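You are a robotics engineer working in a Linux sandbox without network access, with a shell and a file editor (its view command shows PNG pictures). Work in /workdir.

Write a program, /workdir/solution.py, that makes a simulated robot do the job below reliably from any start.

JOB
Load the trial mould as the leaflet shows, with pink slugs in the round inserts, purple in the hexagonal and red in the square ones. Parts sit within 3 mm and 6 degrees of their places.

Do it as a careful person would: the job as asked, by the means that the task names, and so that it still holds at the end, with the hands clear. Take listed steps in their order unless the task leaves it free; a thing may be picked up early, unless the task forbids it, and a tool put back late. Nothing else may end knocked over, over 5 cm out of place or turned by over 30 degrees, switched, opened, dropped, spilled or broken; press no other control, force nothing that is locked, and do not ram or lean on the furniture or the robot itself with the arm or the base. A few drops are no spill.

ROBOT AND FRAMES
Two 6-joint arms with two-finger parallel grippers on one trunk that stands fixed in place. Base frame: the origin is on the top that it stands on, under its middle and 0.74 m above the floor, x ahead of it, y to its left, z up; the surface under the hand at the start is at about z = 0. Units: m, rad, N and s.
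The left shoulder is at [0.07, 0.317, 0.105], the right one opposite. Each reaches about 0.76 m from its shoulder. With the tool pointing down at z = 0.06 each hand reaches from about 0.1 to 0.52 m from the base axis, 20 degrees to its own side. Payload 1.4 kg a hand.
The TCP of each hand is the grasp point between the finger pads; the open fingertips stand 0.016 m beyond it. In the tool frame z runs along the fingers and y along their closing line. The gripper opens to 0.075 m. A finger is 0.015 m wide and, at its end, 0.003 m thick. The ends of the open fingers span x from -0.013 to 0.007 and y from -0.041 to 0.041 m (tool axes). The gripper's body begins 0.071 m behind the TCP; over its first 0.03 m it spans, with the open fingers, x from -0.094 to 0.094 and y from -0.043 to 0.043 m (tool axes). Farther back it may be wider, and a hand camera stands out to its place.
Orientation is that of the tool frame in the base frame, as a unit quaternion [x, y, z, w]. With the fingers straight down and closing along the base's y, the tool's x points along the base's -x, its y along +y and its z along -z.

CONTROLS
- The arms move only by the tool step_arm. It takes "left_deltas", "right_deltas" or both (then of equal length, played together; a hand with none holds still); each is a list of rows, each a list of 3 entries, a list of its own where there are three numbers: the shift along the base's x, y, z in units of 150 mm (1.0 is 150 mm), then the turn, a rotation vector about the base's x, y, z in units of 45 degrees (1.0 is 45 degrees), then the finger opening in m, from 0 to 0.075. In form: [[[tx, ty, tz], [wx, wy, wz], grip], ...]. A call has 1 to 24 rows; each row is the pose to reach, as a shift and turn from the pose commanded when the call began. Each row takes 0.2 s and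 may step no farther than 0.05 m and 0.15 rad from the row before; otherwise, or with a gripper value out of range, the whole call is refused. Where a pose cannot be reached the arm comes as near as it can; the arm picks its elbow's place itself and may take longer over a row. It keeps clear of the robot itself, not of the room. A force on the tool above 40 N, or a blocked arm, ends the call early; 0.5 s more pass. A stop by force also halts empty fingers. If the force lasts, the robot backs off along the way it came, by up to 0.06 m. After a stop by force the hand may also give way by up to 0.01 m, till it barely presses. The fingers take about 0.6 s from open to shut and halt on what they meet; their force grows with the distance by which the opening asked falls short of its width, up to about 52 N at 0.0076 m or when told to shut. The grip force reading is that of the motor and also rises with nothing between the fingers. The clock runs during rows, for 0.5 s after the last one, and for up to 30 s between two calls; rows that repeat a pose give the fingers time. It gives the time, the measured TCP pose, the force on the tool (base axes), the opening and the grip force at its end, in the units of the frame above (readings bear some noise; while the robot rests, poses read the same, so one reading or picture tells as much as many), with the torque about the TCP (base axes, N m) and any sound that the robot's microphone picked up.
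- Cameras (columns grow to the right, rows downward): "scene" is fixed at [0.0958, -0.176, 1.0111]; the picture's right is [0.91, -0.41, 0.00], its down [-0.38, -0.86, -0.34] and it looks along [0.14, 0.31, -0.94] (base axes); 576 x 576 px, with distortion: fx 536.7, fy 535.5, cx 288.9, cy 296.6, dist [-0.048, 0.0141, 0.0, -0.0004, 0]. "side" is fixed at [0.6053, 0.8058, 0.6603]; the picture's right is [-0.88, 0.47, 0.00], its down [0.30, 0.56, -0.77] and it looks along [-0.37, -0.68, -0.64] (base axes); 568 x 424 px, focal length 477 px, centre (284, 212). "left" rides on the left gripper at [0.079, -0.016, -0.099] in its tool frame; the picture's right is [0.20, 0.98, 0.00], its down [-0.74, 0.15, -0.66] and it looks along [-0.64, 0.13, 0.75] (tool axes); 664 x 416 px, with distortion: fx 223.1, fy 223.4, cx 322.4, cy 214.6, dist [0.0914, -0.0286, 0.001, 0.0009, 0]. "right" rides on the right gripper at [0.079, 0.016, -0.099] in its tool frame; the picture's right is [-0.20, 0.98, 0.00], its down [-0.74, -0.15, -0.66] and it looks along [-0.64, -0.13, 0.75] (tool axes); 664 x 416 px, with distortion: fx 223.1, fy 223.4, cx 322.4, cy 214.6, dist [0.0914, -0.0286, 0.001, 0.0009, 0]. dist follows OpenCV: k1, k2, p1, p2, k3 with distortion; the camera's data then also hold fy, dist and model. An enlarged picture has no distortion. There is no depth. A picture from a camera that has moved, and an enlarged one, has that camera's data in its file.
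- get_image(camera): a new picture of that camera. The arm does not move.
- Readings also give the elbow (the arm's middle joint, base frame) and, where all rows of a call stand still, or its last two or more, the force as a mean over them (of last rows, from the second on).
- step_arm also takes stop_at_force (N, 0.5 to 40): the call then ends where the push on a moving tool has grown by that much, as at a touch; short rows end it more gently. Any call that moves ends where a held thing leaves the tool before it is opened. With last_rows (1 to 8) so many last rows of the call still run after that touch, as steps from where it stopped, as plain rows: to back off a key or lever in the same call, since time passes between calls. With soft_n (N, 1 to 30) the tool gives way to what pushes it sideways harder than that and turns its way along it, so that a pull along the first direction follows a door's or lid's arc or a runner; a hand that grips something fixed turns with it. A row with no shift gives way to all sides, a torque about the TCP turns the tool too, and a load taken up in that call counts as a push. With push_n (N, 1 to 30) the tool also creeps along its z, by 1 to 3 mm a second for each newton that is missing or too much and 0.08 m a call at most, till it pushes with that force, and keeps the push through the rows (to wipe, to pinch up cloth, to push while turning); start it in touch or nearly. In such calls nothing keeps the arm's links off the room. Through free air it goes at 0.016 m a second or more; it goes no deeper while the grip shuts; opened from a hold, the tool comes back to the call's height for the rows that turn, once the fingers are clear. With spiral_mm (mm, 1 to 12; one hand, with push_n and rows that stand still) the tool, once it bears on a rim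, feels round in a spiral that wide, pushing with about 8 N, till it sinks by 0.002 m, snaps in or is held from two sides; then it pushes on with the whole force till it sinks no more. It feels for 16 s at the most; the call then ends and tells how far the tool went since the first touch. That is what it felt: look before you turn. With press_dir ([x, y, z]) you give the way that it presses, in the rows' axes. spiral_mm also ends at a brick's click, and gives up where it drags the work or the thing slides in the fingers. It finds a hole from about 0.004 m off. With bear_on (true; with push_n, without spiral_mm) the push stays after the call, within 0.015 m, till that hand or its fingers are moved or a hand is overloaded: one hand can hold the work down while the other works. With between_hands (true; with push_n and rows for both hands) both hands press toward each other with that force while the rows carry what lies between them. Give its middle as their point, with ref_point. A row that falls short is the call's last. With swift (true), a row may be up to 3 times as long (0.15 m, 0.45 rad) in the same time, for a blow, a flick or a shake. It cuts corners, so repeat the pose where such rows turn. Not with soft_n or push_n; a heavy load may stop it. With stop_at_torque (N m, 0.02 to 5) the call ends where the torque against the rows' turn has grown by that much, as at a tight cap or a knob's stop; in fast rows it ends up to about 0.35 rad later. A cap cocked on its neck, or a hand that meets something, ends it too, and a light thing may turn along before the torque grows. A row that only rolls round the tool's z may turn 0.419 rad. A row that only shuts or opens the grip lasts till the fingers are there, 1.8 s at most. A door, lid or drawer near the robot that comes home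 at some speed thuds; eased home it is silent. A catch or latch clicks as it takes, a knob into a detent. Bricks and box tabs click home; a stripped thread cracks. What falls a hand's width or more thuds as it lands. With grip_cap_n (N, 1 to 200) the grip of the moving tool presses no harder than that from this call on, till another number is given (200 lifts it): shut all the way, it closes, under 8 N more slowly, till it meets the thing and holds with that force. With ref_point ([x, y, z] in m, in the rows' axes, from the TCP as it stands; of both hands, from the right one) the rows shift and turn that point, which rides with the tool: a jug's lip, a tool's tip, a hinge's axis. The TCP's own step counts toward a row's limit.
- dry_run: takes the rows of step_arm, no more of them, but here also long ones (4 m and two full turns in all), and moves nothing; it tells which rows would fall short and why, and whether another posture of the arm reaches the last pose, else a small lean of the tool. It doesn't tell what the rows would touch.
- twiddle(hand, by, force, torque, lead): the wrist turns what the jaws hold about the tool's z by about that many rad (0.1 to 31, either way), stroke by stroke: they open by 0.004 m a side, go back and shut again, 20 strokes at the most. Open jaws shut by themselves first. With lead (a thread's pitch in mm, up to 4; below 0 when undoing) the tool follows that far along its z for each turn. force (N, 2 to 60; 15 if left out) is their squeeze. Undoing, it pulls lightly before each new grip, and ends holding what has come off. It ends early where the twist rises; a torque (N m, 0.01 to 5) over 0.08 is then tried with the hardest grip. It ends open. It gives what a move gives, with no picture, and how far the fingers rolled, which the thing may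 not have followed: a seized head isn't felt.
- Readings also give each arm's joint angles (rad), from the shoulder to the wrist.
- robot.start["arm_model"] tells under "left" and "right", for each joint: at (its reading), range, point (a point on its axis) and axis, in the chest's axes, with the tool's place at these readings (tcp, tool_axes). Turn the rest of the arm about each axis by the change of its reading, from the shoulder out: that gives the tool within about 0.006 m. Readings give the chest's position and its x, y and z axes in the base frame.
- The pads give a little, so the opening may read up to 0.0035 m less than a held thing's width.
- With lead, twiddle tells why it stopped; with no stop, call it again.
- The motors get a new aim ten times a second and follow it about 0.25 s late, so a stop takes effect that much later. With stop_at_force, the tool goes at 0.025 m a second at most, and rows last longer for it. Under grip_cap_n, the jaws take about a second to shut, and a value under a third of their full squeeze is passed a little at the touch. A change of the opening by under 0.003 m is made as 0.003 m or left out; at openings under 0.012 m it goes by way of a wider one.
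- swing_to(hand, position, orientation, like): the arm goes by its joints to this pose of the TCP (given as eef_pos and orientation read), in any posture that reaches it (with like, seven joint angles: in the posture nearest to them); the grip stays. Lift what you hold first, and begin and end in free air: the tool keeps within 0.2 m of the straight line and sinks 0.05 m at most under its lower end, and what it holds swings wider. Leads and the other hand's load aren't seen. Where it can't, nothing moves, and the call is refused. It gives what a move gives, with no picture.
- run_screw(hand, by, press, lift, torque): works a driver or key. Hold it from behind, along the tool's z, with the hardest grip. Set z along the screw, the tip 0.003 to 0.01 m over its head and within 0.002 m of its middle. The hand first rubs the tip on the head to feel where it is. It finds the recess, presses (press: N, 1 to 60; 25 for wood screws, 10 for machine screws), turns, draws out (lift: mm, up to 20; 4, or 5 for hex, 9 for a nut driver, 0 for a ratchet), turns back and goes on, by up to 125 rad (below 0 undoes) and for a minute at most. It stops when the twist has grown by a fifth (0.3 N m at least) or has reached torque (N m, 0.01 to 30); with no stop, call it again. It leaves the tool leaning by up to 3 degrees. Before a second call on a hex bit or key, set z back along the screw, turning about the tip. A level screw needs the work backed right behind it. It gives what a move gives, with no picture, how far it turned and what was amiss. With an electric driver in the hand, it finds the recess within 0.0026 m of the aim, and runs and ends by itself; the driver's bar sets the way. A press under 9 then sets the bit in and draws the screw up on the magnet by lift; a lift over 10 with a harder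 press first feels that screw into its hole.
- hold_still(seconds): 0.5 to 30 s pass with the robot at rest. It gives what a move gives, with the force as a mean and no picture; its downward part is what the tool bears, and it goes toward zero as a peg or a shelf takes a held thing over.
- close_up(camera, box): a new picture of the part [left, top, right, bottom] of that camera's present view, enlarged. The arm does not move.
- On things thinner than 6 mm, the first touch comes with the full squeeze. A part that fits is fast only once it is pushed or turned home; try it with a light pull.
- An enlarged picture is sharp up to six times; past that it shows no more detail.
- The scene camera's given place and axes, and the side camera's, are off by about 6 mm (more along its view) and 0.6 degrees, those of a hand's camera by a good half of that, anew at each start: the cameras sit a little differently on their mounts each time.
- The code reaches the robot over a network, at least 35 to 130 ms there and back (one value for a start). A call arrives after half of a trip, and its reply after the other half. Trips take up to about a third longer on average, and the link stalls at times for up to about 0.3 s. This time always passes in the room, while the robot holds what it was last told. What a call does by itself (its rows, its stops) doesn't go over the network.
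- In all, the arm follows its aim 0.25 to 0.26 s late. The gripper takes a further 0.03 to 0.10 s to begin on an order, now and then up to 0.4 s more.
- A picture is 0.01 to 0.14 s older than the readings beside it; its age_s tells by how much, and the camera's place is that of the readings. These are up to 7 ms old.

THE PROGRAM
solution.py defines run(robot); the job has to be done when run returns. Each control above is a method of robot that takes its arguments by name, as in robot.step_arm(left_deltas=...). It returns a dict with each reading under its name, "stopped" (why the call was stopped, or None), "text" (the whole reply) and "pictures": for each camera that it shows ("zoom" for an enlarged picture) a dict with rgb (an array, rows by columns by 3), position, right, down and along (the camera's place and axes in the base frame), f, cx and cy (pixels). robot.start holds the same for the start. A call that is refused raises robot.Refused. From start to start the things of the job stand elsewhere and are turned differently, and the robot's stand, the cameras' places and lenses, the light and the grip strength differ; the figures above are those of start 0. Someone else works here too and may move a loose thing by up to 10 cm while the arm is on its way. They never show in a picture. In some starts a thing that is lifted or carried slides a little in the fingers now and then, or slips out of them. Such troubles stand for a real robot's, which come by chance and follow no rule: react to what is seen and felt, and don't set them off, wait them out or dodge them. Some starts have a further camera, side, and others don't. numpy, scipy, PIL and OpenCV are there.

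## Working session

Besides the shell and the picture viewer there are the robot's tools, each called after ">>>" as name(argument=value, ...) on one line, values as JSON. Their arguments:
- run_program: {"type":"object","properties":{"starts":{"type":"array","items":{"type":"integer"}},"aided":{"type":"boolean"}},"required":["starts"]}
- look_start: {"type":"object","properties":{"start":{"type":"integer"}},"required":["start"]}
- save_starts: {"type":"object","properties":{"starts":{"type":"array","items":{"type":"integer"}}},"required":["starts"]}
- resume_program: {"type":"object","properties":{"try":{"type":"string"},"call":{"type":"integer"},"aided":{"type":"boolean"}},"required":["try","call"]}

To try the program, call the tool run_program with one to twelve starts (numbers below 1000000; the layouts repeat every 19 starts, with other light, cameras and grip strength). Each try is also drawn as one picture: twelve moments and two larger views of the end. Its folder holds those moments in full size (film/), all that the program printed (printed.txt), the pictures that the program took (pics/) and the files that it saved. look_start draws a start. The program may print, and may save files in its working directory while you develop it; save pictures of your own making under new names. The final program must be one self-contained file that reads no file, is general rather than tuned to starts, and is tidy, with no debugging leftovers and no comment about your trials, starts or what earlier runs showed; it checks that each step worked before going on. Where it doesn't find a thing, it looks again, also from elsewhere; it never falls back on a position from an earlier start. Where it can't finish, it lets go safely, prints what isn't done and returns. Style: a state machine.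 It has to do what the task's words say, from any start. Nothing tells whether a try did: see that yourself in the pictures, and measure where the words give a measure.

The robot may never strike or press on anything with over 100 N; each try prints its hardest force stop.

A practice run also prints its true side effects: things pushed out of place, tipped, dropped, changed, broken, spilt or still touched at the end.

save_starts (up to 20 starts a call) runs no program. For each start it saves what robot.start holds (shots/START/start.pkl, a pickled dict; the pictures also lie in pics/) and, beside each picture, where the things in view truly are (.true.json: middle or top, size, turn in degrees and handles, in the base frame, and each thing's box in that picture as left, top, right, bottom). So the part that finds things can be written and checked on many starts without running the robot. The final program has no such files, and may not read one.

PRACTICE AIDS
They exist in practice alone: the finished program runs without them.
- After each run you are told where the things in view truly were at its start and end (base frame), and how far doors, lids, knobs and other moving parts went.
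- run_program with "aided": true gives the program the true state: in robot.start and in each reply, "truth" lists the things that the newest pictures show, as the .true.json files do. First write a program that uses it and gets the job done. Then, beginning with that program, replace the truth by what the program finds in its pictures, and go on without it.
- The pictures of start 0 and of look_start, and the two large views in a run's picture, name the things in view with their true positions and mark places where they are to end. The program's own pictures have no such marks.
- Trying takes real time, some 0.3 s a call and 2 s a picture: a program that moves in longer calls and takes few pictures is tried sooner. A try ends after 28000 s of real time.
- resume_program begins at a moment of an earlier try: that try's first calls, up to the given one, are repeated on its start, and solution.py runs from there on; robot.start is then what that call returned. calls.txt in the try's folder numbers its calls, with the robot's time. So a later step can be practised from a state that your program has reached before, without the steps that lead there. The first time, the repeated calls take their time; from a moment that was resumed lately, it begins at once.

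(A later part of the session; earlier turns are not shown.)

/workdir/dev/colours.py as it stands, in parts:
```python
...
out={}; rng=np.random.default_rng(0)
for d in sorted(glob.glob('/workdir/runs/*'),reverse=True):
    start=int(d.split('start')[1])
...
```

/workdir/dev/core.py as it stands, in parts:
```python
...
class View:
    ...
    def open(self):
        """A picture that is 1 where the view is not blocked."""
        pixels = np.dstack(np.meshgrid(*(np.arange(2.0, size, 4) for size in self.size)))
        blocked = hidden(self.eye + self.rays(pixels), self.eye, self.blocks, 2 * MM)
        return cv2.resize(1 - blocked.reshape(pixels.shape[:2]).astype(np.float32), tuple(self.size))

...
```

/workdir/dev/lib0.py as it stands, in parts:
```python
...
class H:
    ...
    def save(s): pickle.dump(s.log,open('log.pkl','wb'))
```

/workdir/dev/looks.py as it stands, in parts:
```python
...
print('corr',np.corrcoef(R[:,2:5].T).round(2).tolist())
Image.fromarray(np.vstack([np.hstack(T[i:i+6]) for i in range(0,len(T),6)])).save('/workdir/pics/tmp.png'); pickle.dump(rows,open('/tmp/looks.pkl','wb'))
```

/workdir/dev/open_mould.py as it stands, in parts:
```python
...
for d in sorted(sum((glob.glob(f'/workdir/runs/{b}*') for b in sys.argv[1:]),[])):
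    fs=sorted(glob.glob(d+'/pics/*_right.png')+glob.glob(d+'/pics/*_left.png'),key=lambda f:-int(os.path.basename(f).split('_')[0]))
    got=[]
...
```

```bash
cd /workdir && cat > dev/open_whole.py <<'E'
"""open_whole.py RUN... -> pics/tmp.png : the last hand-camera pictures in which two slugs of each colour are seen"""
import sys,glob,os,numpy as np,cv2
from PIL import Image
rows=[]
for d in sys.argv[1:]:
    d='/workdir/runs/'+d
    fs=sorted(glob.glob(d+'/pics/*_right.png')+glob.glob(d+'/pics/*_left.png'),key=lambda f:-int(os.path.basename(f).split('_')[0]))
    got=[]
    for f in fs[:90]:
        im=np.array(Image.open(f).convert('RGB')); h,s,v=np.moveaxis(cv2.cvtColor(cv2.GaussianBlur(im.astype(np.float32)/255,(0,0),1),cv2.COLOR_RGB2HSV),-1,0)
        m=((h>255)&(h<315)&(s>.25)&(v>.12)).astype(np.uint8)
        n,l,st,c=cv2.connectedComponentsWithStats(m)
        ok=[i for i in range(1,n) if 80<st[i,4]<900]
        if len(ok)==2 and not any(st[i,4]>=900 for i in range(1,n)):
            cx,cy=c[ok].mean(0).astype(int)
            t=np.ascontiguousarray(np.pad(im,((200,200),(200,200),(0,0)))[cy+70:cy+330,cx+35:cx+365]); cv2.putText(t,os.path.basename(d)[9:]+' '+os.path.basename(f)[:4],(4,16),0,.55,(255,255,0),2); got.append(t)
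        if len(got)==3: break
    while len(got)<3: got.append(np.zeros((260,330,3),np.uint8))
    rows.append(np.hstack(got))
Image.fromarray(np.vstack(rows)).save('/workdir/pics/tmp.png')
E
python dev/open_whole.py 045_start160803 045_start4242 045_start614 045_start616; ls runs/045_start616 runs/045_start616/film; for d in runs/04[45]_*; do echo "== $d: $(tr '\n' '|' < $d/printed.txt | cut -c1-400)"; done
```

```text
runs/045_start616:
calls.txt
film
film.png
pics
printed.txt
solution.py

runs/045_start616/film:
00_0s.png
01_38s.png
02_61s.png
03_96s.png
04_124s.png
05_180s.png
06_229s.png
07_327s.png
08_402s.png
09_557s.png
10_651s.png
11_746s.png
== runs/044_start600: PICK: the hexagonal insert is not where it was|
== runs/044_start601: 
== runs/044_start602: 
== runs/044_start603: 
== runs/044_start604: 
== runs/044_start605: 
== runs/044_start606: 
== runs/044_start607: PICK: the hexagonal insert has left the fingers|PICK: the square insert has left the fingers|PICK: the guide pin has left the fingers|PICK: the guide pin has left the fingers|
== runs/044_start608: PICK: the hexagonal insert is not where it was|
== runs/044_start609: PICK: the square insert is not where it was|
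== runs/044_start610: 
== runs/044_start611: 
== runs/045_start160803: 
== runs/045_start4242: PICK: the guide pin has left the fingers|
== runs/045_start480017: 
== runs/045_start55501: PICK: the hexagonal insert is not where it was|
== runs/045_start612: PICK: the pink slug is not where it was|
== runs/045_start613: 
== runs/045_start614: 
== runs/045_start615: PICK: the guide pin has left the fingers|PICK: the lid has left the fingers|
== runs/045_start616: PICK: the hexagonal insert is not where it was|
== runs/045_start617: 
== runs/045_start618: PICK: the hexagonal insert is not where it was|
== runs/045_start912345: CARRY: the round insert has left the fingers|PICK: the round insert is not where it was|CARRY: the round insert has left the fingers|CARRY: the round insert has left the fingers|PICK: the round insert has left the fingers|PICK: the guide pin has left the fingers|
```

View /workdir/pics/tmp.png

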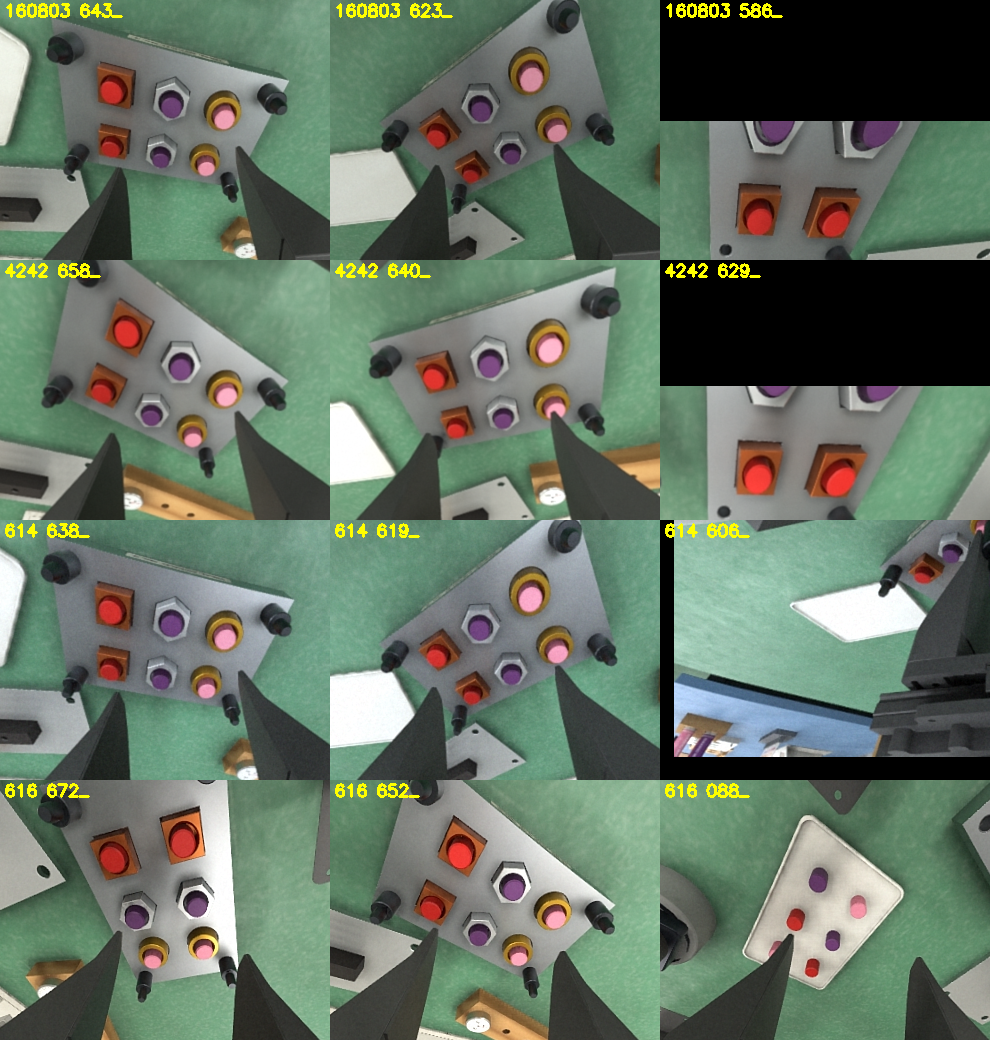

